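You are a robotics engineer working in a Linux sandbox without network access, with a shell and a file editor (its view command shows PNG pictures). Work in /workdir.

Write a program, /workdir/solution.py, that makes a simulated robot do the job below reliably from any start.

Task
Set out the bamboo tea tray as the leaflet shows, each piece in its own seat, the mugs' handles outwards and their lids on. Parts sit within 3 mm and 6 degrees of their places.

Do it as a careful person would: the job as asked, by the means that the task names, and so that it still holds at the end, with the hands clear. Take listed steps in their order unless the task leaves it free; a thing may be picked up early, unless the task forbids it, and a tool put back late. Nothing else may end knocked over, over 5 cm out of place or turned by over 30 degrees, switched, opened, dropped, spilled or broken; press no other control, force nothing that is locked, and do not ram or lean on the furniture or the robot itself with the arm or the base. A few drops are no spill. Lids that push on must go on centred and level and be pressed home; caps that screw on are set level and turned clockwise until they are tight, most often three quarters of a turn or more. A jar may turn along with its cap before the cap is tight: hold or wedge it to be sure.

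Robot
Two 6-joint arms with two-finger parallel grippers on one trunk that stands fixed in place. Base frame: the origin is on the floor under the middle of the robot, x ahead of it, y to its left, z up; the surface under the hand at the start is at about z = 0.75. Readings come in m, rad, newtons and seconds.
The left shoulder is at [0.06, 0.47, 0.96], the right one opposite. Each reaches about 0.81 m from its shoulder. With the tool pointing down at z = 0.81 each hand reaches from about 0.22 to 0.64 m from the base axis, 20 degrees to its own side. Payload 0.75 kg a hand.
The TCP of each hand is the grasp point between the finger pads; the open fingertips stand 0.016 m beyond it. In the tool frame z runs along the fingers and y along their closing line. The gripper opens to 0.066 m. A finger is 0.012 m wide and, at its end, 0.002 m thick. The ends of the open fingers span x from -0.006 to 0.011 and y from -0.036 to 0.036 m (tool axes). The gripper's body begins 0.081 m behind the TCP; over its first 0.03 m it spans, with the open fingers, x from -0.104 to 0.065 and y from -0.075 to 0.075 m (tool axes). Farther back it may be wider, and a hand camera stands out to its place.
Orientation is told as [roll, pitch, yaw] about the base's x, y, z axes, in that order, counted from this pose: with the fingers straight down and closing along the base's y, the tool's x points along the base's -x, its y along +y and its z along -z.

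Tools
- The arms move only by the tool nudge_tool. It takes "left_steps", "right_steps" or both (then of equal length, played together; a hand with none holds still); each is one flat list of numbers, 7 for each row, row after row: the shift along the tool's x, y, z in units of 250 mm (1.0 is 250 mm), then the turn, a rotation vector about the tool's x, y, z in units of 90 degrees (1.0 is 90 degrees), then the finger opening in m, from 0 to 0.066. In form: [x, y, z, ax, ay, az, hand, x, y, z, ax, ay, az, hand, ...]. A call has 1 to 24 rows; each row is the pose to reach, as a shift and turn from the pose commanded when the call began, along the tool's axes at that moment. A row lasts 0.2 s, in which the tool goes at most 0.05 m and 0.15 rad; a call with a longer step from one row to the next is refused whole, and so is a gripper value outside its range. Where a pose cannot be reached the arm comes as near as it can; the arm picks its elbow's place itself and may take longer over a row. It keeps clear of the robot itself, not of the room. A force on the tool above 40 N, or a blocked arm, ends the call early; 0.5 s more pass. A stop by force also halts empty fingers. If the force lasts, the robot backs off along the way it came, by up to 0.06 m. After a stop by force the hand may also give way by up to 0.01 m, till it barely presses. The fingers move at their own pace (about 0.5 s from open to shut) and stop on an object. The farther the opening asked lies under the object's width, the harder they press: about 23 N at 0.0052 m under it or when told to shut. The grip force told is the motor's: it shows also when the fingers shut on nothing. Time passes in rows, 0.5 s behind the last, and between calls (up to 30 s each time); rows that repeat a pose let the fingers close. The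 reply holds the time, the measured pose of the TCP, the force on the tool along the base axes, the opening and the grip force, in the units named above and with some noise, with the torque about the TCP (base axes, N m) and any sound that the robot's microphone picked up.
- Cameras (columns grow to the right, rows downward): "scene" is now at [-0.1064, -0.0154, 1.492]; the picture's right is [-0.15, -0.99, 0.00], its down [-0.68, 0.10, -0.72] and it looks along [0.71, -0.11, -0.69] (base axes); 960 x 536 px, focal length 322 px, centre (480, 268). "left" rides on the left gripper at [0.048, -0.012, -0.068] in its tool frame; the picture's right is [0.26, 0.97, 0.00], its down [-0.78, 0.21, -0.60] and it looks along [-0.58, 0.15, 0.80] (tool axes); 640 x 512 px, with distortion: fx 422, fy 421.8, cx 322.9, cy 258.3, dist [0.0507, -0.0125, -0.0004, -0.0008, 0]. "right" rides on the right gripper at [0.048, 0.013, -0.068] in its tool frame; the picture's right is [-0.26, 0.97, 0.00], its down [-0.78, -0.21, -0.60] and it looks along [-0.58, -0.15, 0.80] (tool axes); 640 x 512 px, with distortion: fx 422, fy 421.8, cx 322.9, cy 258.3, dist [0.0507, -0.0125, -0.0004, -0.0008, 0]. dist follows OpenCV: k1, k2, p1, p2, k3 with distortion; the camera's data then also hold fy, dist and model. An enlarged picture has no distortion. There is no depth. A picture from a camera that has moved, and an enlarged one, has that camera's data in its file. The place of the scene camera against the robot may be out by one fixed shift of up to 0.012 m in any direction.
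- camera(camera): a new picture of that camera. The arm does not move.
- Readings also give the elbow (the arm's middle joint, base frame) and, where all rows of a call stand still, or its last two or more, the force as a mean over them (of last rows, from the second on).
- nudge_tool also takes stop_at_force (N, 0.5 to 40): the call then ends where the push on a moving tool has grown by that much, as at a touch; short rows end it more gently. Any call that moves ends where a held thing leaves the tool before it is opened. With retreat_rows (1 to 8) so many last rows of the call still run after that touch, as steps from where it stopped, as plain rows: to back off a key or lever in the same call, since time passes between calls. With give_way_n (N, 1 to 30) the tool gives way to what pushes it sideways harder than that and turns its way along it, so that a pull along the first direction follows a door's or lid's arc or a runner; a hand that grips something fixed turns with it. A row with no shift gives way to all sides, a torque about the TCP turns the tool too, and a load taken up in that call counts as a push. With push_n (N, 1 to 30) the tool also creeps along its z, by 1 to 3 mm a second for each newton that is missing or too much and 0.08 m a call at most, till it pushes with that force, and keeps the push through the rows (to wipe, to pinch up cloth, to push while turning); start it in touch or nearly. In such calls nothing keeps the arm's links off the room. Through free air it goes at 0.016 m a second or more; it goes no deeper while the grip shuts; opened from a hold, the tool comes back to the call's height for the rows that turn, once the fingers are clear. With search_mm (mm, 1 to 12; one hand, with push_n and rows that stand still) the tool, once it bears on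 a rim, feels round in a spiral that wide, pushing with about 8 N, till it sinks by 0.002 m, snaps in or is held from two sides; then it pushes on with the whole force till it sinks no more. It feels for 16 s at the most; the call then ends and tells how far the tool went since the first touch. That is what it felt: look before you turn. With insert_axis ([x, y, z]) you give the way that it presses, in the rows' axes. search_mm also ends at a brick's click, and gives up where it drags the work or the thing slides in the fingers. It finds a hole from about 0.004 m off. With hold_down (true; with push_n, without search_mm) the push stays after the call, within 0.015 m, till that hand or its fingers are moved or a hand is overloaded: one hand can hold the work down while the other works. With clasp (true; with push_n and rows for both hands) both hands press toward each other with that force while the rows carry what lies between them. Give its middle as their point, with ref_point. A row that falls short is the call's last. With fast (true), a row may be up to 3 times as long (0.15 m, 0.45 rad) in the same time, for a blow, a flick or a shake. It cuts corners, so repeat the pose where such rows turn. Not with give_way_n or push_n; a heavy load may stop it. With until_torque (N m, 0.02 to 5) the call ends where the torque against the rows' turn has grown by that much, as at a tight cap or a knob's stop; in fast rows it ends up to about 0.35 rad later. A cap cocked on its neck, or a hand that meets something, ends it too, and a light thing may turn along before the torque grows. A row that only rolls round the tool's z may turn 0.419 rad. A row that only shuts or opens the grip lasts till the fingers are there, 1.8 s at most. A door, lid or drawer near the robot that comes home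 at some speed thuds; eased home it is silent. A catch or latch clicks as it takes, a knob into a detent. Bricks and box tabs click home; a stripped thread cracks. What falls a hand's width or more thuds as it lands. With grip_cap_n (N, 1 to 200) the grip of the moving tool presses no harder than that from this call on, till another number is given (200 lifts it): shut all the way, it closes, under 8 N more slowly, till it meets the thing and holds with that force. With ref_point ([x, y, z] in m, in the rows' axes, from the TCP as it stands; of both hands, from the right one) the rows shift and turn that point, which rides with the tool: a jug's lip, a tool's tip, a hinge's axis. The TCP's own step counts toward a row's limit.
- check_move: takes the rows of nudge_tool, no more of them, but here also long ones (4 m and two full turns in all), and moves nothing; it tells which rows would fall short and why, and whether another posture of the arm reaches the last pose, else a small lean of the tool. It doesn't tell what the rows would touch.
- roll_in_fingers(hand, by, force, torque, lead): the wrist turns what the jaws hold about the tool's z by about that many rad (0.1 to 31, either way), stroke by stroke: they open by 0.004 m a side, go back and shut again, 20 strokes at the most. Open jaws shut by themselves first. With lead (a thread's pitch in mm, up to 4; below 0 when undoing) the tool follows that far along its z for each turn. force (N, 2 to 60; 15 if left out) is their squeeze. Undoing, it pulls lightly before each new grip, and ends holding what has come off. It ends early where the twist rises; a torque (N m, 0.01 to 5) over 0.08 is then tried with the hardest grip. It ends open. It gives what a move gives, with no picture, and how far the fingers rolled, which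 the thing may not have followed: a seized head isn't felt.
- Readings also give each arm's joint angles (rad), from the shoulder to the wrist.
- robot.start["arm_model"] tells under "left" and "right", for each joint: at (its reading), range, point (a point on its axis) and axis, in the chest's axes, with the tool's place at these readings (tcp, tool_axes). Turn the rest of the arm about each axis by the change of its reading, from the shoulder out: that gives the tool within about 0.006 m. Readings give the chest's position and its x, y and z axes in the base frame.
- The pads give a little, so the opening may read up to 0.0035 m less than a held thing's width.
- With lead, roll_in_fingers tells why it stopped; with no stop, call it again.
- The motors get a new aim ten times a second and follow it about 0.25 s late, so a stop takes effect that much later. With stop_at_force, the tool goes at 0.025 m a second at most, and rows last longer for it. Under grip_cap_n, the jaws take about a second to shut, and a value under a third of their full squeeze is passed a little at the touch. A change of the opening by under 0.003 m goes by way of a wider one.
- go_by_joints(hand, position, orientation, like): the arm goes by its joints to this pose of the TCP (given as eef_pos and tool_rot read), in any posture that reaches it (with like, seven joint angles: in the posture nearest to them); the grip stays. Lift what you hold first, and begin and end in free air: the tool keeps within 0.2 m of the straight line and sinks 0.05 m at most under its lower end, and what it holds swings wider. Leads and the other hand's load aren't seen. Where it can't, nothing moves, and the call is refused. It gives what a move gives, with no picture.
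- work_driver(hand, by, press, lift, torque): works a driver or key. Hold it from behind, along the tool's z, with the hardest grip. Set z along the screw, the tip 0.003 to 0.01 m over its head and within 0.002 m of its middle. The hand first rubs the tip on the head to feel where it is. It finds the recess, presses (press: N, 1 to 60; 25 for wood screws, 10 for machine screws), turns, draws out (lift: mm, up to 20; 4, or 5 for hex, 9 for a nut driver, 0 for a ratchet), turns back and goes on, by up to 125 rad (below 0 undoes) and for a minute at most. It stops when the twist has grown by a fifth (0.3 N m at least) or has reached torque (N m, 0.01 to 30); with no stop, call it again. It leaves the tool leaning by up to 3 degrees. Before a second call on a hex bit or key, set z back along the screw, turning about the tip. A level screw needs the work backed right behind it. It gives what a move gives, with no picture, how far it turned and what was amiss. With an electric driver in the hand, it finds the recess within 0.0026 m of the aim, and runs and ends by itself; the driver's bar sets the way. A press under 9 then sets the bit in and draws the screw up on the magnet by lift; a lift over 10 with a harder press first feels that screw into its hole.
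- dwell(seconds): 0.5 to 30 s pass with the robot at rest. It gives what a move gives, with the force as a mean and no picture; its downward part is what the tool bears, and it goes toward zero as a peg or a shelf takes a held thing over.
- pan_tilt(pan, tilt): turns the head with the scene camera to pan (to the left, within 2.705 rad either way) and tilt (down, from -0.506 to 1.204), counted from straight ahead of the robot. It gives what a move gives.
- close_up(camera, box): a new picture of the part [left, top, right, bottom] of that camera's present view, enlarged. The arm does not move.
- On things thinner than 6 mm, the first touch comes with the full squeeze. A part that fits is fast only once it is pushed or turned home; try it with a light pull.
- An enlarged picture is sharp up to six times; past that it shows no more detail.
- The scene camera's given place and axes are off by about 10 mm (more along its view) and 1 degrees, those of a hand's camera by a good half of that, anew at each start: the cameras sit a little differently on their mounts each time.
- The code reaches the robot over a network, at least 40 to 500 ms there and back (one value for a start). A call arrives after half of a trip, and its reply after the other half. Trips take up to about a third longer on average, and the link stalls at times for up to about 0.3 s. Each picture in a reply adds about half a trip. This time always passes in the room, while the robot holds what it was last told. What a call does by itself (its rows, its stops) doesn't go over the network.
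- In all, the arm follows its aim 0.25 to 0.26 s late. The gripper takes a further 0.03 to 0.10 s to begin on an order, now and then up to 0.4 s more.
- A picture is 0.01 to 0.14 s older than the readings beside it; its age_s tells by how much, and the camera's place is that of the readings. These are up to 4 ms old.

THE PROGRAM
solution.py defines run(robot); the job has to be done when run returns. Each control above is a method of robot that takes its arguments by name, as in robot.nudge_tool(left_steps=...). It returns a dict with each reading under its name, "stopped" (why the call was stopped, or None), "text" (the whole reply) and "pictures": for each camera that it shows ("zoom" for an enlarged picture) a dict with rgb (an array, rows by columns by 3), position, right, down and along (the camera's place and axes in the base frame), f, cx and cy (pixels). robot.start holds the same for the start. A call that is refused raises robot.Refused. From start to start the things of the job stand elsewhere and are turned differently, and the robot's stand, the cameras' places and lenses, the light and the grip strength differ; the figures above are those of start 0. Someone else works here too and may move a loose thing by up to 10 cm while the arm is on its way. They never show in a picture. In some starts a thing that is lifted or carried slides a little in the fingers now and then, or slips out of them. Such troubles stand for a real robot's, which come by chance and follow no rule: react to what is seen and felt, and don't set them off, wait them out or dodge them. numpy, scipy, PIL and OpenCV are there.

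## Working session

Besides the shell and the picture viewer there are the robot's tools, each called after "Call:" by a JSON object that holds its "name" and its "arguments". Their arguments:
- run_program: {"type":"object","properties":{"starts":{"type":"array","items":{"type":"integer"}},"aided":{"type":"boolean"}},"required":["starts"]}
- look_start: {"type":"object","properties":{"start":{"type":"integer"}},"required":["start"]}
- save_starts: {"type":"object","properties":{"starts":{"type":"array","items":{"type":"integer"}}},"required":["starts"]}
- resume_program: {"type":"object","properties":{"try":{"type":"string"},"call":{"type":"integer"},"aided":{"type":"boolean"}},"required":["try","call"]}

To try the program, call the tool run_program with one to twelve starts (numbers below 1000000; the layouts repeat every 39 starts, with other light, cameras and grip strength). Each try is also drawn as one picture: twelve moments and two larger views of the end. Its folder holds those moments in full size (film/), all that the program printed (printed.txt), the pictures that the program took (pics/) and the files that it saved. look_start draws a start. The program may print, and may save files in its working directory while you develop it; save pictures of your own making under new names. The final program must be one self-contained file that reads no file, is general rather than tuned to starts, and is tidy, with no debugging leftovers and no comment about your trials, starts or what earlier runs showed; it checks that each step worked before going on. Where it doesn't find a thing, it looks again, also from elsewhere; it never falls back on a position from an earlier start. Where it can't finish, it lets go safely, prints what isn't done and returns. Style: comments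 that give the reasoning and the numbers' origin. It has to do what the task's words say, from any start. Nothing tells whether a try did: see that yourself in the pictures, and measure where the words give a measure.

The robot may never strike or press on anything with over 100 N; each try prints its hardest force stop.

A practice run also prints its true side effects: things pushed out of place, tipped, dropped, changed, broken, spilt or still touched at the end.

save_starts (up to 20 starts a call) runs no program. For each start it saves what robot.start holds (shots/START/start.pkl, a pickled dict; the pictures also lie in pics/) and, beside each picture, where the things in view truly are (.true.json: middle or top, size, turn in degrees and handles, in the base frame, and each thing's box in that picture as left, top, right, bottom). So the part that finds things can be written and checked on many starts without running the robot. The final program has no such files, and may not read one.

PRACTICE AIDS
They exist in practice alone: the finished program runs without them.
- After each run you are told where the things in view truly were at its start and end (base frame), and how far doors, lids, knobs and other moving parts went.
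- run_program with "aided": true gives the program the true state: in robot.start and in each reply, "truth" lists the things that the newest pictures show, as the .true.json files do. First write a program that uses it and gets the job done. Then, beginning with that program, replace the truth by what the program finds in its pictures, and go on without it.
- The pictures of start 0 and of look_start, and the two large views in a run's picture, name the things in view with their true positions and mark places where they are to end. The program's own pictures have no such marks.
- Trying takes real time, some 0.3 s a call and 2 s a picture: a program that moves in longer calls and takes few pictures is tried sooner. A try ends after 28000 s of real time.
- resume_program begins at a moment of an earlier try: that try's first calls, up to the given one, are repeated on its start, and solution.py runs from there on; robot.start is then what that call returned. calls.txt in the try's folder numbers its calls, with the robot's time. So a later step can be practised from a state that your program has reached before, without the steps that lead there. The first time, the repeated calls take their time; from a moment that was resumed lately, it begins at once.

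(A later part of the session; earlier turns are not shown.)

```bash
cd /workdir && cat src/j_grips.py src/k_route.py
```

```text
# --------------------------------------------------------------------------
# Grips, and the room that a hand needs.
# --------------------------------------------------------------------------

def grip_sites(name):
    """Where a piece can be held: point, closing axis, width, depth (all mm) and a cost.

    The depth is how far the fingertips go beyond the point.  Sites cost more the farther
    they lie from the middle of the weight, or the less they leave to hold on to.
    """
    if "stick" in name:
        return [((0, 0, z), X, 12, 3.5, cost)
                for z, cost in ((73, 0), (62, 0.1), (52, 0.4), (42, 0.6), (30, 1))]
    if "carton" in name:
        return ([((0, y, z), X, 27, 5, abs(y) / 40 + cost)
                 for y in (0, 11, -11) for z, cost in ((50, 0), (57, 0.3), (32, 0.3))]
                + [((0, 0, z), Y, 43, 5, cost) for z, cost in ((50, 0.1), (57, 0.4), (32, 0.3))])
    if name == "mug":  # too wide for the jaws: pinched by its wall, clear of the handle; see on_wall
        return [((0, 0, z), turn(angle * DEG * Z) @ X, 4, 3, cost)
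                for angle in range(40, 321, 20) for z, cost in ((73, 0), (77.5, 0.8))]
    return {
        "divider": [((x, 0, z), Y, 3.5, 5, abs(x) / 30 + (45 - z) / 40)
                    for x in (0, 8, -8) for z in (45, 34, 22)]
                   + [((0, y, 26), X, 34, 3, 2) for y in (1.5, -1.5)],
        "organiser": [((0, y, 28), X, 42, 5, abs(y) / 50) for y in (0, 25, -25, 50, -50)]
                     + [((x, 0, 31), X, 6, 5, 0.8) for x in (18, -18)]
                     + [((0, y, 32), Y, 4, 5, 1.5) for y in (75, -75)],
        "tray": [((x, 0, 15), Y, 31.4, 2, 0) for x in (-88, -60)],
        "milk": [((0, 0, 25.5), X, 39, 7, 0), ((0, 0, 9), X, 31, 3, 1.5)],
        "spoon": [((0, 0, 9), Y, 5.7, 4, 0), ((13, 0, 8.5), Y, 5.3, 3, 0.3),
                  ((-16, 0, 7), Y, 7, 3, 0.5)],
        "infuser": [((0, 0, 60), X, 56, 3.5, 0), ((0, 0, 61), X, 56, 2, 0.5),
                    ((0, 0, 28), X, 52, 4, 1.5)],
        "lid": [((0, 0, 19), X, 16, 4, 0), ((0, 0, 21), X, 16, 3, 0.2), ((0, 0, 8), X, 60, 3, 2)],
    }[name]


FINGER_GAP = 5 * MM  # on each side of a piece; several times the error of a looked-at grip
BODY_POINTS = {side: HANDS[side].surface_points(11 * MM) for side in SIDES}


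@functools.cache
def finger_points(opening):
    """Points on both fingers at an opening: dense on the slim ends, sparse on the roots."""
    sections = np.array(FINGER)
    points = []
    for z in (17.2, 14, 10, 5, 0, -6, -12, -20, -28, -37, -47):
        a, b, inner, outer = (np.interp(z, sections[:, 0], column) for column in sections.T[1:])
        points += [(x, y, z) for x in np.linspace(a, b, 3 if z > -10 else 5) for y in (inner, outer)]
    points += list(itertools.product(*(np.linspace(low, high, count) for low, high, count
                                       in zip(*FINGER_ROOT, (5, 2, 2)))))
    points = np.array(points) * MM + opening / 2 * Y
    return np.vstack([points, points * [1, -1, 1]])


def hand_points(side, opening):
    return np.vstack([finger_points(opening), BODY_POINTS[side]])


def hand_solids(side, opening):
    """Boxes around a hand; the tapering fingers are taken in short lengths."""
    sections, half = np.array(FINGER), opening / 2 / MM
    blocks = [FINGER_ROOT]
    for low, high in itertools.pairwise((-47, -30, -15, -5, 4, 11, 17.2)):
        a, b, _, outer = (np.interp(low, sections[:, 0], column) for column in sections.T[1:])
        blocks.append(((a, 0, low), (b, outer, high)))
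    corners = [(np.array(pair) + half * Y) * [1, sign, 1] for pair in blocks for sign in (1, -1)]
    corners += HAND_BLOCKS + [np.array(CAMERA_BLOCK) * [1, 1 if side == "right" else -1, 1]]
    return [box(np.min(pair, axis=0), np.max(pair, axis=0)) for pair in corners]


def spread_over(poses, points):
    """Points carried by each of many poses."""
    return points @ np.swapaxes(poses[..., :3, :3], -1, -2) + poses[..., None, :3, 3]


class Grips:
    """Tool poses in a piece's frame, with the width between the pads and a cost for each."""

    def __init__(self, poses, widths, costs):
        self.poses, self.widths, self.costs = np.array(poses), np.array(widths), np.array(costs)
        self.openings = np.minimum(self.widths + 2 * FINGER_GAP, WIDE_OPEN).round(4)

    def only(self, chosen):
        return Grips(self.poses[chosen], self.widths[chosen], self.costs[chosen])

    def shunning(self, tried):
        """The same grips, dearer within some 30 degrees and 15 mm of those tried in vain."""
        costs = self.costs.copy()
        for pose in tried:
            change = (self.poses - pose)[:, :3]
            costs += 1.5 * np.exp(-2 * np.sum(change[..., :3] ** 2, axis=(1, 2))
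                                  - np.sum((change @ np.append(PAD, 1) / (15 * MM)) ** 2, axis=1))
        return Grips(self.poses, self.widths, costs)


def on_wall(pose, outward):
    """Moves a grip from the mug's axis to its wall: the pose, and what the wall's curve adds to its width.

    Leaning fingers span a chord of the rim, which is centred here.  The shares of the chord's
    bulge are from fitting the fingers' shape to the wall.
    """
    points, sideways = apply(pose, finger_points(0.0)), np.cross(Z, outward)
    chord = points[points[:, 2] < 85 * MM] @ sideways
    bulge = np.ptp(chord) ** 2 / (8 * 30 * MM)
    shift = (31.6 * MM - 0.45 * bulge) * outward - 0.4 * (chord.max() + chord.min()) * sideways
    return shifted(pose, shift), 0.6 * bulge


@functools.cache
def grips_of(kind):
    """Every site with every lean about its closing axis, as far as the piece leaves room."""
    found = []
    for point, axis, width, depth, cost in grip_sites(kind.name):
        # For a piece that is alike when turned half round, half the leans say all.
        for lean, sign in itertools.product(range(-170 if kind.spins == 1 else 0, 181, 10), (1, -1)):
            along = turn(lean * DEG * axis) @ -Z
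            rot = np.column_stack([np.cross(sign * axis, along), sign * axis, along])
            pose = pose_of(rot, (point - rot @ [PAD[0] / MM, 0, FINGER[-1][0] - depth]) * MM)
            pose, extra = on_wall(pose, axis) if kind.name == "mug" else (pose, 0.0)
            held = round(width * MM + extra, 3 if extra else 4)
            deepest = 5 * MM if kind.is_board else 1 * MM  # a board's solids leave out its grooves
            if (extra < 4 * MM
                    and distances(kind.solids, apply(pose, finger_points(held))).min() > -deepest
                    and distances(kind.solids, apply(pose, BODY_POINTS["left"])).min() > 5 * MM):
                found.append((pose, held, cost + 0.3 * (extra / MM) ** 2))
    return Grips(*zip(*found))


def effort(side, tools, rise=0.0):
    """The cost of tool poses to an arm; infinite unless it reaches them, also lifted by rise."""
    joints, spare = joints_for(side, tools)
    if rise:
        wrist = tools[..., :3, 3] - WRIST_TO_TCP * tools[..., :3, 2] + rise * Z - SHOULDER[side]
        spare = np.minimum(spare, ARM_SPAN - np.linalg.norm(wrist, axis=-1))
    # The limits leave room for the joints' offsets.  With the elbow or the wrist nearly
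    # straight, the arm follows small steps badly.
    within = np.all((joints > [-1.9, -1.2, 0.3, -1.9, 0.3, -2.85])
                    & (joints < [1.9, 1.185, 2.8, 1.9, 1.85, 2.85]), axis=-1) & (spare > 5 * MM)
    lean = np.arccos(np.clip(-tools[..., 2, 2], -1, 1))
    cost = (0.7 * lean ** 2 + 2.5 * np.maximum(1 - spare / (45 * MM), 0) ** 2
            + np.maximum((joints[..., 1] - 1.12) / 0.065, 0) ** 2
            + np.maximum(1.5 - joints[..., 4] / 0.45, 0) ** 2
            + 0.02 * joints[..., 5] ** 2 + 0.05 * joints[..., 3] ** 2
            + 0.4 * np.maximum(-tools[..., 2, 0], 0))  # from below, the camera sees less
    return np.where(within & (lean < 85 * DEG), cost, np.inf)


class Terrain:
    """The heights of all that stands on the counter.  What is free here is free from above."""

    CELL = 2 * MM
    CORNER, SHAPE = np.array([-0.1, -0.9]), (540, 900)
    MARGINS = (0, 1, 2, 4, 9)  # in cells

    def __init__(self, scene, without=()):
        self.heights = np.full(self.SHAPE, TABLE_Z, np.float32)
        faces = []
        for thing in scene.things():
            if thing not in without:
                corners = apply(thing.pose, thing.mesh.points)[thing.mesh.triangles]
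                faces.append(corners[thing.mesh.normals @ thing.pose[2, :3] > 0.02])
        faces = np.vstack(faces)
        tops = faces[:, :, 2].max(axis=1)
        outlines = np.round(16 * (faces[:, :, :2] - self.CORNER) / self.CELL).astype(np.int32)
        for face in np.argsort(tops):
            cv2.fillConvexPoly(self.heights, outlines[face, :, ::-1].copy(), tops[face], cv2.LINE_8, 4)
        # The narrow margins bar a grip, the wide ones only cost; so they get what is merely suspected.
        self.levels = np.stack([
            cv2.dilate(np.maximum(self.heights, scene.clutter if margin < 4 else scene.suspected),
                       cv2.getStructuringElement(cv2.MORPH_ELLIPSE, (2 * margin + 1,) * 2)).ravel()
            for margin in self.MARGINS], axis=1)

    @classmethod
    def cells(cls, points):
        index = ((points[..., :2] - cls.CORNER) / cls.CELL + 0.5).astype(int)
        return (index[..., 0].clip(0, cls.SHAPE[0] - 1) * cls.SHAPE[1]
                + index[..., 1].clip(0, cls.SHAPE[1] - 1))

    def headroom(self, poses, points):
        """How high some points are over the terrain widened by 0, 2, 4, 8 and 18 mm (n x 5)."""
        out = [np.zeros((0, self.levels.shape[1]))]
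        for first in range(0, len(poses), 200):
            world = spread_over(poses[first:first + 200], points).astype(np.float32)
            out.append((world[..., 2:] - self.levels[self.cells(world)]).min(axis=1))
        return np.vstack(out)

    def crowding(self, side, tools, opening):
        """The cost of a hand's nearness to things; infinite where it would touch."""
        cost = np.full(len(tools), np.inf)
        fingers = self.headroom(tools, finger_points(opening))
        free = (fingers[:, 0] > -0.7 * MM) & (fingers[:, 1] > -2 * MM)  # tips may graze the floor
        body = self.headroom(tools[free], BODY_POINTS[side])
        near = ((fingers[free, 2:4] < -1 * MM) @ [0.8, 0.3] + 0.3 * (fingers[free, 0] < 1 * MM)
                + (body[:, 3:] < [8 * MM, 15 * MM]) @ [0.7, 0.2])
        cost[free] = np.where(body[:, 2] > 4 * MM, near, np.inf)
        return cost


# --------------------------------------------------------------------------
# Routes.  A piece goes to its seat in one grip where one arm reaches both ends
# with it; else it is set down on the way, or passed from hand to hand.
# --------------------------------------------------------------------------

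def other_side(side):
    return SIDES[1 - SIDES.index(side)]


class Seat:
    """A piece's place, given in the frame of what carries it.

    depth: how far above its place a piece first meets the seat's rim.
    slack: how far it may be off sideways and still go in.
    drops: heights over its place at which it may be let go, once the seat guides it.
    """

    def __init__(self, name, base, place, depth, slack, drops=(0,)):
        self.kind, self.base, self.place = KINDS[name], base, np.array(place) * MM
        self.depth, self.slack, self.drops = depth * MM, slack * MM, np.array(drops) * MM
        self.rot = turn(np.sign(place[1]) * np.pi / 2 * Z) if name == "mug" else np.eye(3)
        self.piece = None

    def carrier(self):
        return self.base.piece if isinstance(self.base, Seat) else self.base

    def pose(self):
        base = self.carrier().pose
        if isinstance(self.base, Seat):
            base = self.base.kind.aligned(base, self.base.pose())
        return base @ pose_of(self.rot, self.place)

    def holds(self, piece):
        """Whether a piece is in this seat.

        A piece that is down in its seat cannot be over 2 mm off sideways, so the tests that count
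        are those of height and angle.  They are well within the task's 3 mm and 6 degrees, except
        for slim pieces, which lean by up to 4 degrees in their holes.  A piece that has passed
        is not taken out again for what may be the error of a distant look.
        """
        if not (piece.known and piece.kind is self.kind and self.carrier()):
            return False
        pose = self.pose()
        way = piece.middle - apply(pose, piece.mesh.middle)
        errors = np.array([np.linalg.norm(way[:2]) / (3.5 * MM), abs(way[2]) / (2.4 * MM),
                           self.kind.apart(piece.pose, pose) / ((6.5 if self.kind.is_slim else 4) * DEG)])
        return errors.max() < (1.3 if piece is self.piece else 1)

    def lodge(self):
        """Ties its piece to the carrier.  A glimpse past other things can lead an estimate astray;
        that is undone here, and left for the last inspection to decide."""
        piece = self.piece
        if not self.holds(piece):
            piece.put(self.kind.aligned(self.pose(), piece.pose), piece.slack(1.5 * DEG, 0.8 * MM),
                      self.carrier())
        elif piece.parent is not self.carrier():
            piece.put(piece.pose, piece.slack(1.5 * DEG, 0.8 * MM), self.carrier())
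        piece.lodged = True


class Leg:
    """One carry: the arm, its grip, the piece's pose as planned and as gripped, and where to."""

    def __init__(self, cost, side, grips, origin, tool):
        self.cost, self.side, self.origin = cost, side, origin
        self.grip, self.width, self.opening = grips.poses[0], grips.widths[0], grips.openings[0]
        self.gripped, self.first_opening = tool @ inv(self.grip), self.opening
        self.target, self.drop, self.seated, self.taker = None, 0.0, False, None


class Route:
    RELAY, HANDOVER = 2.5, 3.0  # as much as a cramped and far-stretched grip costs

    def __init__(self, scene, piece, seat, rng):
        self.scene, self.piece, self.seat, self.rng = scene, piece, seat, rng
        self.kind, self.grips = piece.kind, grips_of(piece.kind).shunning(piece.tried_grips)
        self.holder = next((arm for arm in scene.arms if arm.held is piece), None)
        if self.holder:  # its present grip comes first, and is the only one to start with
            self.grips = Grips([inv(piece.pose) @ self.holder.pose, *self.grips.poses],
                               [self.holder.width + PAD_GIVE, *self.grips.widths], [0, *self.grips.costs])
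        self.terrain = Terrain(scene, [piece])
        self.likes = self.kind.likes()
        self.drops = np.repeat(seat.drops, len(self.likes))
        self.goals = shifted(np.tile(seat.pose() @ self.likes, (len(seat.drops), 1, 1)),
                             self.drops[:, None] * Z)
        self.spots, self.spot_costs = np.zeros((0, 4, 4)), np.zeros(0)

    def rate(self, side, grips, poses, rise):
        """The cost of each grip (columns) on the piece at each pose (rows)."""
        return self.rate_tools(side, poses[:, None] @ grips.poses, grips.openings, rise)

    def rate_tools(self, side, tools, openings, rise):
        cost = effort(side, tools, rise)
        for opening in np.unique(openings):
            chosen = np.isfinite(cost) & (openings == opening)
            cost[chosen] += self.terrain.crowding(side, tools[chosen], opening)
        return cost

    def picks(self, stage):
        """Tool poses to start with (rows) for each grip (columns), their openings and each arm's costs.

        Closing fingers can also turn a loose piece a little, if they start wider apart.
        """
        grips, pose = self.grips, self.piece.pose
        if self.holder:
            costs = {side: np.full((1, len(grips.costs)), np.inf) for side in SIDES}
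            costs[self.holder.side][0, 0] = 0
            return (pose @ grips.poses)[None], grips.openings[None], costs
        poses = pose @ self.likes
        if self.kind.name == "divider" and pose[2, 2] < 0.7:  # either end may go down
            poses = np.vstack([poses, poses @ self.kind.upended])
        turns = [0 * Z]
        if stage and not self.scene.is_held_fast(self.piece):
            light = self.kind.mass < 0.1
            swivels = light and bool(self.kind.spins or pose[2, 2] < 0.7)
            ways = [7 * X, 7 * Y] + [16 * Z] * swivels + [20 * X, 20 * Y] * (light and stage > 1)
            turns += [sign * way * DEG for way in ways for sign in (1, -1)]
        square = poses[:, None] @ grips.poses @ pose_of(pos=PAD)
        tools = np.tile(square, (len(turns), 1, 1, 1))
        tools[..., :3, :3] = np.vstack([turn(way) @ square[..., :3, :3] for way in turns])
        tools = tools @ pose_of(pos=-PAD)
        angles = np.repeat(np.linalg.norm(turns, axis=1), len(poses))[:, None]
        openings = np.minimum(grips.openings + 8 * MM * (angles > 10 * DEG), WIDE_OPEN).round(4)
        extra = grips.costs + (angles > 0) + angles / (15 * DEG)
        return tools, openings, {side: self.rate_tools(side, tools, openings, 40 * MM) + extra
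                                 for side in SIDES}

    def free_spots(self, count, rests):
        """Random poses in which the piece would lie level, with room around it."""
        terrain, found = self.terrain, []
        for rest in rests:
            rot, tries = upright_turn(rest), 2500
            skin = self.kind.skin @ rot.T
            foot = skin[skin[:, 2] < skin[:, 2].min() + 1.5 * MM]
            poses = np.tile(np.eye(4), (tries, 1, 1))
            poses[:, :3, :3] = about(2, self.rng.uniform(0, 2 * np.pi, tries))
            poses[:, :2, 3] = self.rng.normal([0.36, 0], [0.1, 0.14], (tries, 2))
            poses = poses[self.scene.open_ground.ravel()[terrain.cells(poses[:, :3, 3])]]
            under = terrain.cells(spread_over(poses, foot))
            floor = terrain.levels[under, 0]
            poses[:, 2, 3] = floor.max(axis=1) - skin[:, 2].min()
            room = terrain.headroom(poses, skin)
            good = ((np.ptp(floor, axis=1) < 1 * MM) & (floor[:, 0] < TABLE_Z + 17 * MM)
                    & (room[:, 3] > -1 * MM) & self.scene.open_ground.ravel()[under].all(axis=1))
            cost = 0.3 * (room[:, 4] < -1 * MM) + 1.5 * (rest[2] < 0.9)
            found += list(zip(poses[good] @ pose_of(rot), cost[good]))[:count]
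        return (np.array([pose for pose, _ in found]).reshape(-1, 4, 4),
                np.array([cost for _, cost in found]))

    def to_seat(self, side, grips):
        return (self.rate(side, grips, self.goals, self.seat.depth + 15 * MM)
                + self.drops[:, None] / (25 * MM))

    def lay_relays(self, useful, rests, legs):
        """Picks spots on the way, each with the cost of going on from it in up to so many legs."""
        spots, own = self.free_spots(120 if self.kind.spins else 25, rests)
        self.spots = (spots[:, None] @ self.likes).reshape(-1, 4, 4)
        grips = {side: self.grips.only(useful[side]) for side in SIDES}
        there = {side: self.rate(side, grips[side], self.spots, 40 * MM).reshape(
            len(spots), len(self.likes), len(useful[side])).min(axis=1) for side in SIDES}
        onward = {side: self.to_seat(side, grips[side]).min(axis=0) for side in SIDES}
        for _ in range(legs):
            costs = self.RELAY + own + np.hstack([there[side] + grips[side].costs + onward[side]
                                                  for side in SIDES]).min(axis=1, initial=np.inf)
            onward = {side: np.minimum(onward[side], (there[side] + costs[:, None]).min(
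                axis=0, initial=np.inf)) for side in SIDES}
        kept = np.argsort(costs)[:min(np.isfinite(costs).sum(), 60)]
        self.spots = (spots[kept, None] @ self.likes).reshape(-1, 4, 4)
        self.spot_costs = np.repeat(costs[kept], len(self.likes))

    def onward(self, side, grips):
        """The cost of each way on (rows: goals, then spots) with each grip (columns)."""
        return np.vstack([self.to_seat(side, grips),
                          self.rate(side, grips, self.spots, 40 * MM) + self.spot_costs[:, None]])

    def aim(self, leg, grip):
        """Sets a leg's target for a grip, and returns what is left of the route's cost."""
        costs = self.onward(leg.side, Grips([grip], [leg.width], [0]))[:, 0]
        row = np.argmin(costs)
        if np.isfinite(costs[row]):
            leg.seated = row < len(self.goals)
            leg.drop = self.drops[row] if leg.seated else 0.0
            leg.target = shifted(np.vstack([self.goals, self.spots])[row], -leg.drop * Z)
        return costs[row]

    def offers(self, side):
        """Tool poses in which a hand holds a piece out to the other, with their costs."""
        toward = 1 if side == "right" else -1
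        rots = [turn(toward * bearing * DEG * Z) @ turn(-lean * DEG * Y) @ FINGERS_DOWN
                @ turn(roll * DEG * Z) for bearing in (60, 90) for lean in (20, 40, 60)
                for roll in range(0, 360, 30)]
        # Well over the counter, so that a piece that slips is not lost.
        x = max(0.38, self.scene.home[0] - 0.15)
        tools = np.array([pose_of(rot, np.array([x, 0, z]) - rot @ PAD)
                          for z in (0.88, 0.93) for rot in rots])
        costs = effort(side, tools) + 6 * (tools[:, 2, 3] - 0.88)
        costs[self.terrain.headroom(tools, hand_points(side, 0.03))[:, 4] < 20 * MM] = np.inf
        return tools[np.isfinite(costs)], costs[np.isfinite(costs)]

    def handover(self, side, giving, taking, limit):
        """The cheapest passing of the piece under a limit: its cost, both grips, and the poses."""
        grips, taker, best = self.grips, other_side(side), None
        offers, offer_costs = self.offers(side)
        takes = np.argsort(taking)[:min(np.isfinite(taking).sum(), 80)]
        spun = (self.likes[:, None] @ grips.poses[takes]).reshape(-1, 4, 4)
        takes = np.tile(takes, len(self.likes))
        for give in np.argsort(giving)[:60]:
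            if giving[give] + taking.min() + self.HANDOVER + 0.5 > limit:
                break
            relative = inv(grips.poses[give]) @ spun
            near = np.flatnonzero((relative[:, 2, 2] < np.cos(65 * DEG)) & (np.linalg.norm(
                spread_over(relative, PAD[None])[:, 0] - PAD, axis=1) > 14 * MM))
            pieces = offers @ inv(grips.poses[give])
            lowest = self.terrain.headroom(pieces, self.kind.skin)[:, 4]
            costs = (effort(taker, offers[:, None] @ relative[near]) + taking[takes[near]]
                     + np.where(lowest > 15 * MM, offer_costs, np.inf)[:, None]
                     + giving[give] + self.HANDOVER)
            solids = hand_solids(side, grips.openings[give])
            for column in np.argsort(costs.min(axis=0))[:25]:
                take, points = takes[near[column]], hand_points(taker, grips.openings[takes[near[column]]])
                if costs[:, column].min() >= limit:
                    break
                gap = distances(solids, apply(relative[near[column]], points)).min()
                if gap > 3 * MM:
                    tools = offers @ relative[near[column]]
                    total = costs[:, column] + 0.5 * (gap < 6 * MM) + np.where(
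                        self.terrain.headroom(tools, points)[:, 4] > 20 * MM, 0, np.inf)
                    row = np.argmin(total)
                    if total[row] < limit:
                        limit = total[row]
                        best = limit, give, take, pieces[row], tools[row]
        return best

    def first_leg(self):
        """The first leg of the cheapest route, or None.  Longer routes are tried only at need."""
        grips, best = self.grips, None
        seat = {side: self.to_seat(side, grips).min(axis=0) + grips.costs for side in SIDES}

        def leg_for(cost, side, grip):
            row = np.argmin(picks[side][:, grip])
            leg = Leg(cost, side, grips.only([grip]), self.piece.pose, tools[row, grip])
            leg.first_opening = openings[row, grip]
            return leg

        for stage in range(3):
            tools, openings, picks = self.picks(stage)
            pick = {side: picks[side].min(axis=0) for side in SIDES}
            if stage:
                most = 30 if stage == 1 else 200
                useful = {side: np.unique(np.concatenate(
                    [np.argsort(cost)[:min(np.isfinite(cost).sum(), most)]
                     for cost in (pick[side], seat[side])]
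                    + [self.rng.permutation(len(grips.costs))[:100 * (stage - 1)]])) for side in SIDES}
                if not self.kind.is_slim:
                    self.lay_relays(useful, self.kind.rests[:1 if stage == 1 else 3], stage)
            onward = {side: seat[side] - grips.costs for side in SIDES}
            best = None
            for side in SIDES:
                if stage:
                    onward[side][useful[side]] = self.onward(side, grips.only(useful[side])).min(axis=0)
                total = pick[side] + onward[side]
                grip = np.argmin(total)
                if total[grip] < (best.cost if best else np.inf):
                    best = leg_for(total[grip], side, grip)
                    self.aim(best, best.grip)
            # Thin pieces do not stand by themselves; others are passed only as a last resort.
            for side in SIDES if stage > (not self.kind.is_slim) else ():
                taker = other_side(side)
                passed = self.handover(side, pick[side], onward[taker] + grips.costs,
                                       best.cost if best else 30)
                if passed:
                    cost, give, take, offered, taken = passed
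                    best = leg_for(cost, side, give)
                    best.target, best.taker = offered, Leg(0, taker, grips.only([take]), offered, taken)
                    self.aim(best.taker, best.taker.grip)
            if best and best.cost < (3.5, 12, np.inf)[stage]:
                break
        return best
```

```bash
cd /workdir && cat src/d_view.py && cat exp/t_sup.py
```

```text
# --------------------------------------------------------------------------
# Pictures: what the models should look like, and where their edges really are.
# --------------------------------------------------------------------------

def told_pose(picture):
    """A camera's pose as told; the columns are the picture's right, down and along."""
    axes = np.column_stack([picture["right"], picture["down"], picture["along"]])
    return pose_of(Rotation.from_matrix(axes).as_matrix(), picture["position"])


class View:
    """An undistorted picture, and the camera whose estimated pose goes with it."""

    def __init__(self, picture, camera):
        self.camera = camera
        self.focal = float(picture["f"])
        self.centre = np.array([picture["cx"], picture["cy"]], float)
        rgb = np.ascontiguousarray(picture["rgb"])
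        self.size = np.array(rgb.shape[1::-1])
        if picture.get("dist") is not None:
            lens = np.array([[self.focal, 0, self.centre[0]],
                             [0, picture.get("fy", self.focal), self.centre[1]], [0, 0, 1]])
            ideal = lens.copy()
            ideal[1, 1] = self.focal
            maps = cv2.initUndistortRectifyMap(lens, np.array(picture["dist"], float), None, ideal,
                                               rgb.shape[1::-1], cv2.CV_32FC2)
            rgb = cv2.remap(rgb, *maps, cv2.INTER_LINEAR, borderMode=cv2.BORDER_REPLICATE)
        else:
            self.centre -= 0.5  # told from the picture's corner; used from the first pixel's middle
        self.rgb = rgb
        self.soft = cv2.GaussianBlur(rgb.astype(np.float32), (0, 0), 0.7)

    @property
    def pose(self):
        return self.camera.pose

    def local(self, points):
        pose = self.pose
        return (points - pose[:3, 3]) @ pose[:3, :3]

    def pixels(self, points):
        local = self.local(points)
        return self.centre + self.focal * local[..., :2] / np.maximum(local[..., 2:], 1e-4)

    def rays(self, pixels):
        """The directions through pixels in the camera's axes, of depth one."""
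        flat = (pixels - self.centre) / self.focal
        return np.concatenate([flat, np.ones(flat.shape[:-1] + (1,))], axis=-1)

    def on_level(self, pixels, z):
        rays = self.rays(np.asarray(pixels, float)) @ self.pose[:3, :3].T
        return self.pose[:3, 3] + rays * (z - self.pose[2, 3]) / rays[..., 2:]

    def inside(self, pixels, border=0.0):
        return np.all((pixels >= border) & (pixels <= self.size - 1 - border), axis=-1)

    def box_about(self, point, focal):
        """The part of the picture about a point that, enlarged, has that focal length."""
        half = self.size / 2 * self.focal / focal
        middle = np.clip(self.pixels(point) + 0.5, half, self.size - half)
        return [round(float(edge)) for edge in (*middle - half, *middle + half)]

    def sample(self, pixels, image=None):
        """Colours at an (n, m, 2) array of places."""
        return cv2.remap(self.soft if image is None else image, pixels.astype(np.float32), None,
                         cv2.INTER_LINEAR, borderMode=cv2.BORDER_REPLICATE)


class Sight:
    """The faces that a view has in front of it around some pixels, ready for casting rays."""

    def __init__(self, view, bodies, pixels):
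        self.view = view
        low, high = pixels.min(axis=0, initial=1e9) - 2, pixels.max(axis=0, initial=-1e9) + 2
        corners, owners, colours = [np.zeros((0, 3, 3))], [np.zeros(0, int)], [np.zeros((0, 3))]
        back = inv(view.pose)
        for index, body in enumerate(bodies):
            mesh, relative = body.mesh, back @ body.pose
            bounds = apply(relative, mesh.bounds)
            if bounds[:, 2].max() < 0:
                continue
            if bounds[:, 2].min() > 0.002:
                flat = view.centre + view.focal * bounds[:, :2] / bounds[:, 2:]
                if np.any(flat.min(axis=0) > high) or np.any(flat.max(axis=0) < low):
                    continue
            local = apply(relative, mesh.points)[mesh.triangles]
            facing = np.sum(mesh.normals @ relative[:3, :3].T * local[:, 0], axis=1) < 0
            facing &= local[:, :, 2].max(axis=1) > 0.004
            corners.append(local[facing])
            owners.append(np.full(facing.sum(), index))
            # The light comes from above: upright faces show about 0.6 of a level one.
            lit = 0.6 + 0.4 * np.maximum(mesh.normals[facing] @ body.pose[2, :3], -0.3)
            colours.append(mesh.colours[facing] * lit[:, None])
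        self.corners, self.owners = np.vstack(corners), np.concatenate(owners)
        self.colours = np.vstack(colours)
        depth = self.corners[:, :, 2:]
        flat = view.centre + view.focal * self.corners[:, :, :2] / np.maximum(depth, 1e-4)
        near = depth.min(axis=1) < 0.002
        self.low = np.where(near, -1e9, flat.min(axis=1)).astype(np.float32)
        self.high = np.where(near, 1e9, flat.max(axis=1)).astype(np.float32)

    def cast(self, pixels):
        """Depth, owner (-1 for none) and expected colour of what each pixel shows."""
        depth = np.full(len(pixels), np.inf)
        owner = np.full(len(pixels), -1)
        colour = np.tile(np.array(COUNTER, float), (len(pixels), 1))
        flat = pixels.astype(np.float32)
        pairs = [np.zeros((2, 0), int)]
        for part in np.array_split(np.argsort(flat[:, 0]), len(flat) // 150 + 1):
            if not len(part):
                continue
            faces = np.flatnonzero(np.all((self.low <= flat[part].max(axis=0))
                                          & (self.high >= flat[part].min(axis=0)), axis=1))
            u, v = flat[part, :1], flat[part, 1:]
            low, high = self.low[faces], self.high[faces]
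            i, j = np.nonzero((u >= low[:, 0]) & (u <= high[:, 0])
                              & (v >= low[:, 1]) & (v <= high[:, 1]))
            pairs.append(np.array([part[i], faces[j]]))
        ray, face = np.hstack(pairs)
        way = self.view.rays(pixels)[ray]
        a, b, c = np.moveaxis(self.corners[face], 1, 0)
        bc = np.cross(b, c)
        parts = [np.einsum("ij,ij->i", way, side) for side in (bc, np.cross(c, a), np.cross(a, b))]
        hit = (parts[0] <= 0) & (parts[1] <= 0) & (parts[2] <= 0) & (sum(parts) < 0)
        far = np.einsum("ij,ij->i", a, bc)[hit] / sum(parts)[hit]
        order = np.argsort(-far)
        order = order[far[order] > 0.004]
        ray, face = ray[hit][order], face[hit][order]
        depth[ray], owner[ray], colour[ray] = far[order], self.owners[face], self.colours[face]
        return depth, owner, colour


def outline_points(view, body, spacing, most):
    """Points along a body's creases and outlines, with their normals in the picture."""
    mesh = body.mesh
    eye = apply(inv(body.pose), view.pose[:3, 3])
    facing = np.sum(mesh.normals * (eye - mesh.points[mesh.triangles[:, 0]]), axis=1) > 0
    first, second = facing[mesh.edge_faces].T
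    ends = apply(body.pose, mesh.points[mesh.edges[(first != second) | (mesh.creased & first)]])
    ends = ends[view.local(ends)[:, :, 2].min(axis=1) > 0.012]
    flat = view.pixels(ends)
    near = np.all((flat.max(axis=1) > -150) & (flat.min(axis=1) < view.size + 150), axis=1)
    ends, flat = ends[near], flat[near]
    way = flat[:, 1] - flat[:, 0]
    length = np.minimum(np.linalg.norm(way, axis=1), view.size[0])
    total = np.cumsum(length)
    if not len(total):
        return np.zeros((0, 3)), np.zeros((0, 2))
    step = max(spacing, total[-1] / most)
    marks = np.arange(step / 2, total[-1], step)
    edge = np.searchsorted(total, marks)
    part = 1 - (total[edge] - marks) / length[edge]
    points = ends[edge, 0] + part[:, None] * (ends[edge, 1] - ends[edge, 0])
    return points, unit(way[edge][:, ::-1] * [1, -1])


def brightness_and_hue(logs):
    """Splits log colours into brightness and two numbers that shade leaves alone."""
    return logs.mean(axis=-1), np.stack([(logs[..., 0] - logs[..., 2]) / 2 ** 0.5,
                                         (2 * logs[..., 1] - logs[..., 0] - logs[..., 2]) / 6 ** 0.5],
                                        axis=-1)


def log_colour(rgb):
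    return np.log(np.maximum(rgb, 0) + 8.0)  # the offset calms the grain in dark places


class Edges:
    """The edge points of a body that a view should show, with the step in colour at each."""

    def __init__(self, view, body, others, spacing=4.0, most=500):
        self.view = view
        bodies = [body] + others
        for density in (1, 4):  # of a large body that is mostly hidden, more points are tried
            points, normals = outline_points(view, body, spacing, most * density)
            pixels = view.pixels(points)
            keep = np.flatnonzero(view.inside(pixels, 6))
            sight = Sight(view, bodies, pixels[keep])
            keep = keep[sight.cast(pixels[keep])[0] > view.local(points[keep])[:, 2] - 0.7 * MM]
            if len(keep) > most / 4 or len(points) < 0.99 * most:
                break
        self.total = len(points)
        offsets = 1.3 * normals[keep]
        depth, owner, colour = sight.cast(np.vstack([pixels[keep] - offsets, pixels[keep] + offsets]))
        veiled = np.array([each.veil for each in bodies] + [False])[owner].reshape(2, -1).any(axis=0)
        before, after = log_colour(colour).reshape(2, -1, 3)
        shown = ~veiled & (np.abs(after - before).max(axis=1) > 0.02)
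        # Two like faces, one behind the other, still part at an outline.
        shown |= ~veiled & (np.ptp(np.minimum(depth, 9).reshape(2, -1), axis=0) > 5 * MM)
        keep = keep[shown]
        self.points, self.normals, self.pixels = points[keep], normals[keep], pixels[keep]
        self.step_light = (after - before)[shown].mean(axis=1)
        # In pixels: the blur, or from close by the models' error of about 0.3 mm.
        self.tolerance = np.maximum(0.3 * MM * view.focal / view.local(self.points)[:, 2], 1.0)
        paints = colour.reshape(2, -1, 3)[:, shown]
        hued = (paints.max(axis=2) > BLACK[0] + 0.1).all(axis=0)  # black takes on any hue around it
        self.step_hue = 0.8 * brightness_and_hue(np.log(paints[1] / paints[0]))[1] * hued[:, None]

    def __len__(self):
        return len(self.points)

    def likeness(self, before, after, rows=slice(None)):
        """How well the step between two colours suits each edge's expected one (0 to 1)."""
        light, hue = brightness_and_hue(log_colour(after) - log_colour(before))
        want_light, want_hue = self.step_light[rows, None], self.step_hue[rows, None]
        wanted = np.linalg.norm(want_hue, axis=-1)
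        strength = np.sqrt(light ** 2 + 2.5 * np.sum(hue ** 2, axis=-1))
        # Blur and colour cast scale a change of hue, so its direction counts, not its size.
        along = np.sum(hue * unit(want_hue), axis=-1)
        stray = np.linalg.norm(hue - np.clip(along, 0.25 * wanted, 1.3 * wanted)[..., None]
                               * unit(want_hue), axis=-1)
        # A sheen pales the brighter face, so a foreseen step in brightness excuses some hue.
        foreseen = np.sqrt(np.maximum(light * want_light, 0))
        fit = 1 / (1 + (stray / (0.05 + 0.1 * wanted + 0.1 * np.abs(light) + 0.2 * foreseen)) ** 2)
        # Where the hue must change, that tells an edge from a shadow's.  Elsewhere the
        # brightness has to do: shade can reverse its step, but seldom a large one.
        by_hue = np.clip(wanted / 0.1 - 0.8, 0, 1)
        sign = np.where(light * want_light < 0, 0.15 + 0.7 * np.exp(-np.abs(want_light) / 0.2), 1.0)
        fit *= (by_hue * np.clip(along / (0.3 * wanted + 1e-6), 0.1, 1) * (0.7 + 0.3 * sign)
                + (1 - by_hue) * sign)
        return fit * strength ** 2 / (strength ** 2 + 0.07 ** 2)

    def best_shift(self, covariance):
        """The shift of all points in the picture that suits it best, and the search's pitch."""
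        rows = np.linspace(0, len(self) - 1, min(len(self), 110)).astype(int)
        spread = np.sqrt(np.diag(covariance))
        reach = np.minimum(3 * spread + 2, 90)
        pitch = max(1.5, np.sqrt(reach.prod()) / 13)
        image = cv2.GaussianBlur(self.view.soft, (0, 0), 0.45 * pitch)
        axes = [np.arange(-(r // pitch), r // pitch + 1) * pitch for r in reach]
        shifts = np.stack(np.meshgrid(*axes), axis=-1).reshape(-1, 2)
        places = self.pixels[rows, None] + shifts
        across = (0.8 + 0.7 * pitch) * self.normals[rows, None]
        score = self.likeness(self.view.sample(places - across, image),
                              self.view.sample(places + across, image), rows)
        score = np.where(self.view.inside(places), score, score.mean()).mean(axis=0)
        unlikely = np.sum(shifts @ np.linalg.inv(covariance + np.eye(2)) * shifts, axis=1)
        return shifts[np.argmax(score - 0.004 * unlikely)], pitch

    def search(self, shifts, reach):
        """Steps in colour along each normal: their offsets and their likeness, best first."""
        marks = np.arange(-reach - 3, reach + 3.1, 0.5)
        middle = self.pixels + shifts
        tangents = self.normals[:, ::-1] * [1, -1]
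        line = middle[:, None] + marks[None, :, None] * self.normals[:, None]
        profile = sum(self.view.sample(line + k * tangents[:, None]) for k in (-1.5, 0, 1.5)) / 3
        slope = np.linalg.norm(profile[:, 2:] - profile[:, :-2], axis=-1)[:, 3:-3]
        like = self.likeness(profile[:, :-8], profile[:, 8:])[:, 1:-1]
        left, mid, right = slope[:, :-2], slope[:, 1:-1], slope[:, 2:]
        like *= (mid > left) & (mid >= right) & self.view.inside(line[:, 5:-5], 2)
        # Sharpening draws a faint false step on both sides of each strong one.
        like *= np.minimum(1.6 * mid / (cv2.dilate(mid, np.ones((1, 15))) + 1e-6), 1) ** 3
        offsets = marks[5:-5] + 0.25 * (left - right) / np.minimum(left - 2 * mid + right, -1e-6)
        offsets += np.sum(shifts * self.normals, axis=1)[:, None]
        best = np.argsort(-like, axis=1)[:, :5]
        self.offsets = np.take_along_axis(offsets, best, axis=1)
        self.likes = np.take_along_axis(like, best, axis=1)

    def gradients(self, directions):
        """How far each point moves along a direction of the picture, per twist of its body."""
        local = self.view.local(self.points)
        flat = local[:, :2] / local[:, 2:]
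        way = np.column_stack([directions, -np.sum(directions * flat, axis=1)])
        way = (way * self.view.focal / local[:, 2:]) @ self.view.pose[:3, :3].T
        return np.hstack([np.cross(self.points, way), way])

    def matches(self, expected, spread):
        """Each point's offset to its likeliest step, and the trust in it (0 to 1)."""
        weights = self.likes * np.exp(-0.5 * ((self.offsets - expected[:, None])
                                              / np.reshape(spread, (-1, 1))) ** 2)
        best = np.argmax(weights, axis=1)
        rows = np.arange(len(best))
        top = weights[rows, best]
        return self.offsets[rows, best], top / (weights.sum(axis=1) + 0.25)

    def confirmed(self, expected):
        """How well each point has a step at the expected offset that runs along its edge."""
        likes = self.likes * np.exp(-0.5 * ((self.offsets - expected[:, None])
                                            / self.tolerance[:, None]) ** 2)
        middle = self.pixels + expected[:, None] * self.normals
        ways = np.stack([self.normals, self.normals[:, ::-1] * [1, -1]], axis=1)
        across, along = np.sum((self.view.sample(middle[:, None] + 1.2 * ways)
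                                - self.view.sample(middle[:, None] - 1.2 * ways)) ** 2, axis=-1).T
        straight = np.clip((across / (across + along + 1e-6) - 0.55) / 0.3, 0, 1)
        return np.minimum(likes.max(axis=1) / 0.45, 1) * straight


class Fit:
    """A body's pose fitted to one view, starting from a guess with a covariance in its own axes.

    support: the share of its visible edges that the picture confirms.
    info, pull: curvature and slope of the picture's likelihood at the fitted pose.
    """

    FEWEST = 14  # edge points; fewer say nothing about a body

    def __init__(self, view, mesh, pose, prior, others):
        self.pose, self.support = pose, 0.0
        self.offset, self.info = np.zeros(6), np.zeros((6, 6))
        stiffness = np.linalg.inv(prior)
        doubt = prior
        for attempt in range(5):
            edges = Edges(view, Body(mesh, self.pose), others)
            self.count, self.total = len(edges), edges.total
            if self.count < self.FEWEST:
                self.support = 0.0
                return
            own = twist_map(self.pose)
            slopes = edges.gradients(edges.normals) @ own
            step = np.zeros(6)
            if attempt == 0:
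                step, doubt = self.slide(edges, own, prior)
            step = self.settle(edges, slopes, step, doubt, stiffness)
            self.offset += step
            self.pose = self.pose @ small_pose(step)
            moved = np.abs(slopes @ step).max()
            if moved < 1.5:
                break
            doubt = prior * min(1.0, (0.3 * moved) ** 2 / np.sum(slopes @ prior * slopes, axis=1).mean())
        self.pull = stiffness @ self.offset

    def score(self):
        """Confirmed edge points less a charge for all, so that hiding some gains nothing."""
        return (self.support - 0.3) * self.count / max(self.total, 1)

    def evidence(self):
        """How much of the picture a found thing explains; most things stand upright."""
        return (self.merit - 0.35) * self.count / max(self.total / 500, 1) * (1.3 if self.pose[2, 2] > 0.85 else 1.0)

    @staticmethod
    def slide(edges, own, prior):
        """Where the guess is vague, first finds the shift of the whole outline."""
        across = np.array([edges.gradients(np.tile(way, (len(edges), 1))).mean(axis=0)
                           for way in np.eye(2)]) @ own
        spread = across @ prior @ across.T
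        if np.diag(spread).max() < 2.5 ** 2:
            return np.zeros(6), prior
        shift, pitch = edges.best_shift(spread)
        gain = prior @ across.T @ np.linalg.inv(spread + pitch ** 2 * np.eye(2))
        return gain @ shift, prior - gain @ across @ prior

    def settle(self, edges, slopes, step, doubt, stiffness):
        """Pairs points with steps in colour, ever more narrowly, and solves for the pose."""
        own = twist_map(self.pose)
        shifts = np.column_stack([edges.gradients(np.tile(way, (len(edges), 1))) @ own @ step
                                  for way in np.eye(2)])
        spread = np.sqrt(np.sum(slopes @ doubt * slopes, axis=1))
        edges.search(shifts, int(min(2.5 * np.percentile(spread + 0.8 * edges.tolerance, 85), 24)))
        # Errors of model and blur run alike along an edge: some 60 points count, to half a pixel.
        worth = min(1.0, 60 / len(edges)) / (0.5 * edges.tolerance) ** 2
        for narrowing in 0.65 ** np.arange(8):
            width = np.hypot(narrowing * spread, 0.7 * edges.tolerance)
            offsets, trust = edges.matches(slopes @ step, width)
            weighted = slopes.T * trust * worth * (0.7 * edges.tolerance / width)
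            self.info = weighted @ slopes
            step = np.linalg.solve(self.info + stiffness, weighted @ offsets - stiffness @ self.offset)
        self.confirmed, self.pixels = edges.confirmed(slopes @ step), edges.pixels + shifts
        self.support = self.confirmed.mean()
        return step
# t_sup.py : strict and lenient support at true and at displaced poses
exec(open('/workdir/exp/ov.py').read().split("if __name__")[0])
cv2.setNumThreads(1)
rng=np.random.default_rng(0); rows=[]
def lenient(view,pose,mesh,others):
    e=Edges(view,Body(mesh,pose),others)
    if len(e)<14: return 0
    n=e.normals; t=n[:,::-1]*[1,-1]
    marks=np.linspace(-1,1,5)[None,:,None]*e.tolerance[:,None,None]*n[:,None]+e.pixels[:,None]
    def step(way,d=1.5):
        l,h=brightness_and_hue(log_colour(view.sample(marks+d*way[:,None]))-log_colour(view.sample(marks-d*way[:,None])))
        return l**2+2.5*np.sum(h**2,axis=-1)
    a,b=step(n),step(t); wide=step(n,4.5)
    s=a/(a+0.06**2)*np.clip((a/(a+b+1e-9)-0.6)/0.25,0,1)*np.clip(np.sqrt(a/(wide+1e-9))/0.25-1.6,0,1)
    return s.max(axis=1).mean()
for run,hi in zip(sys.argv[1::2],sys.argv[2::2]):
    L=looks(run)
    for n in sorted(L)[10::9]:
        if n>int(hi): break
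        d=L[n]; v,B,F,V=scene_of(run,d)
        for name,b in B:
            k=KINDS[name]
            if k.is_board: continue
            others=[x for _,x in B if x is not b]+F+V
            pr=spreads(0.5*DEG,0.5*MM,k.mesh.middle); f=Fit(v,k.mesh,b.pose,pr,others)
            if f.count<14 or v.focal*k.mesh.radius/v.local(apply(b.pose,k.mesh.middle))[2]<7: continue
            a=rng.uniform(0,7); P=shifted(turned_about(b.pose,b.pose[:3,3],rng.normal(0,.3)*Z),rng.uniform(12,35)*MM*np.array([np.cos(a),np.sin(a),0]))
            g=Fit(v,k.mesh,P,spreads(3*DEG,3*MM,k.mesh.middle),others)
            if np.linalg.norm(g.pose[:3,3]-b.pose[:3,3])<6*MM or g.count<14: g=None
            rows.append((run,n,d['tag'].split('_')[1],name,f.count,f.count/f.total,f.support,lenient(v,f.pose,k.mesh,others),*((g.count,g.count/g.total,g.support,lenient(v,g.pose,k.mesh,others)) if g else (0,0,0,0))))
pickle.dump(rows,open('/workdir/tmp/sup_%s.pkl'%sys.argv[1],'wb'))
```

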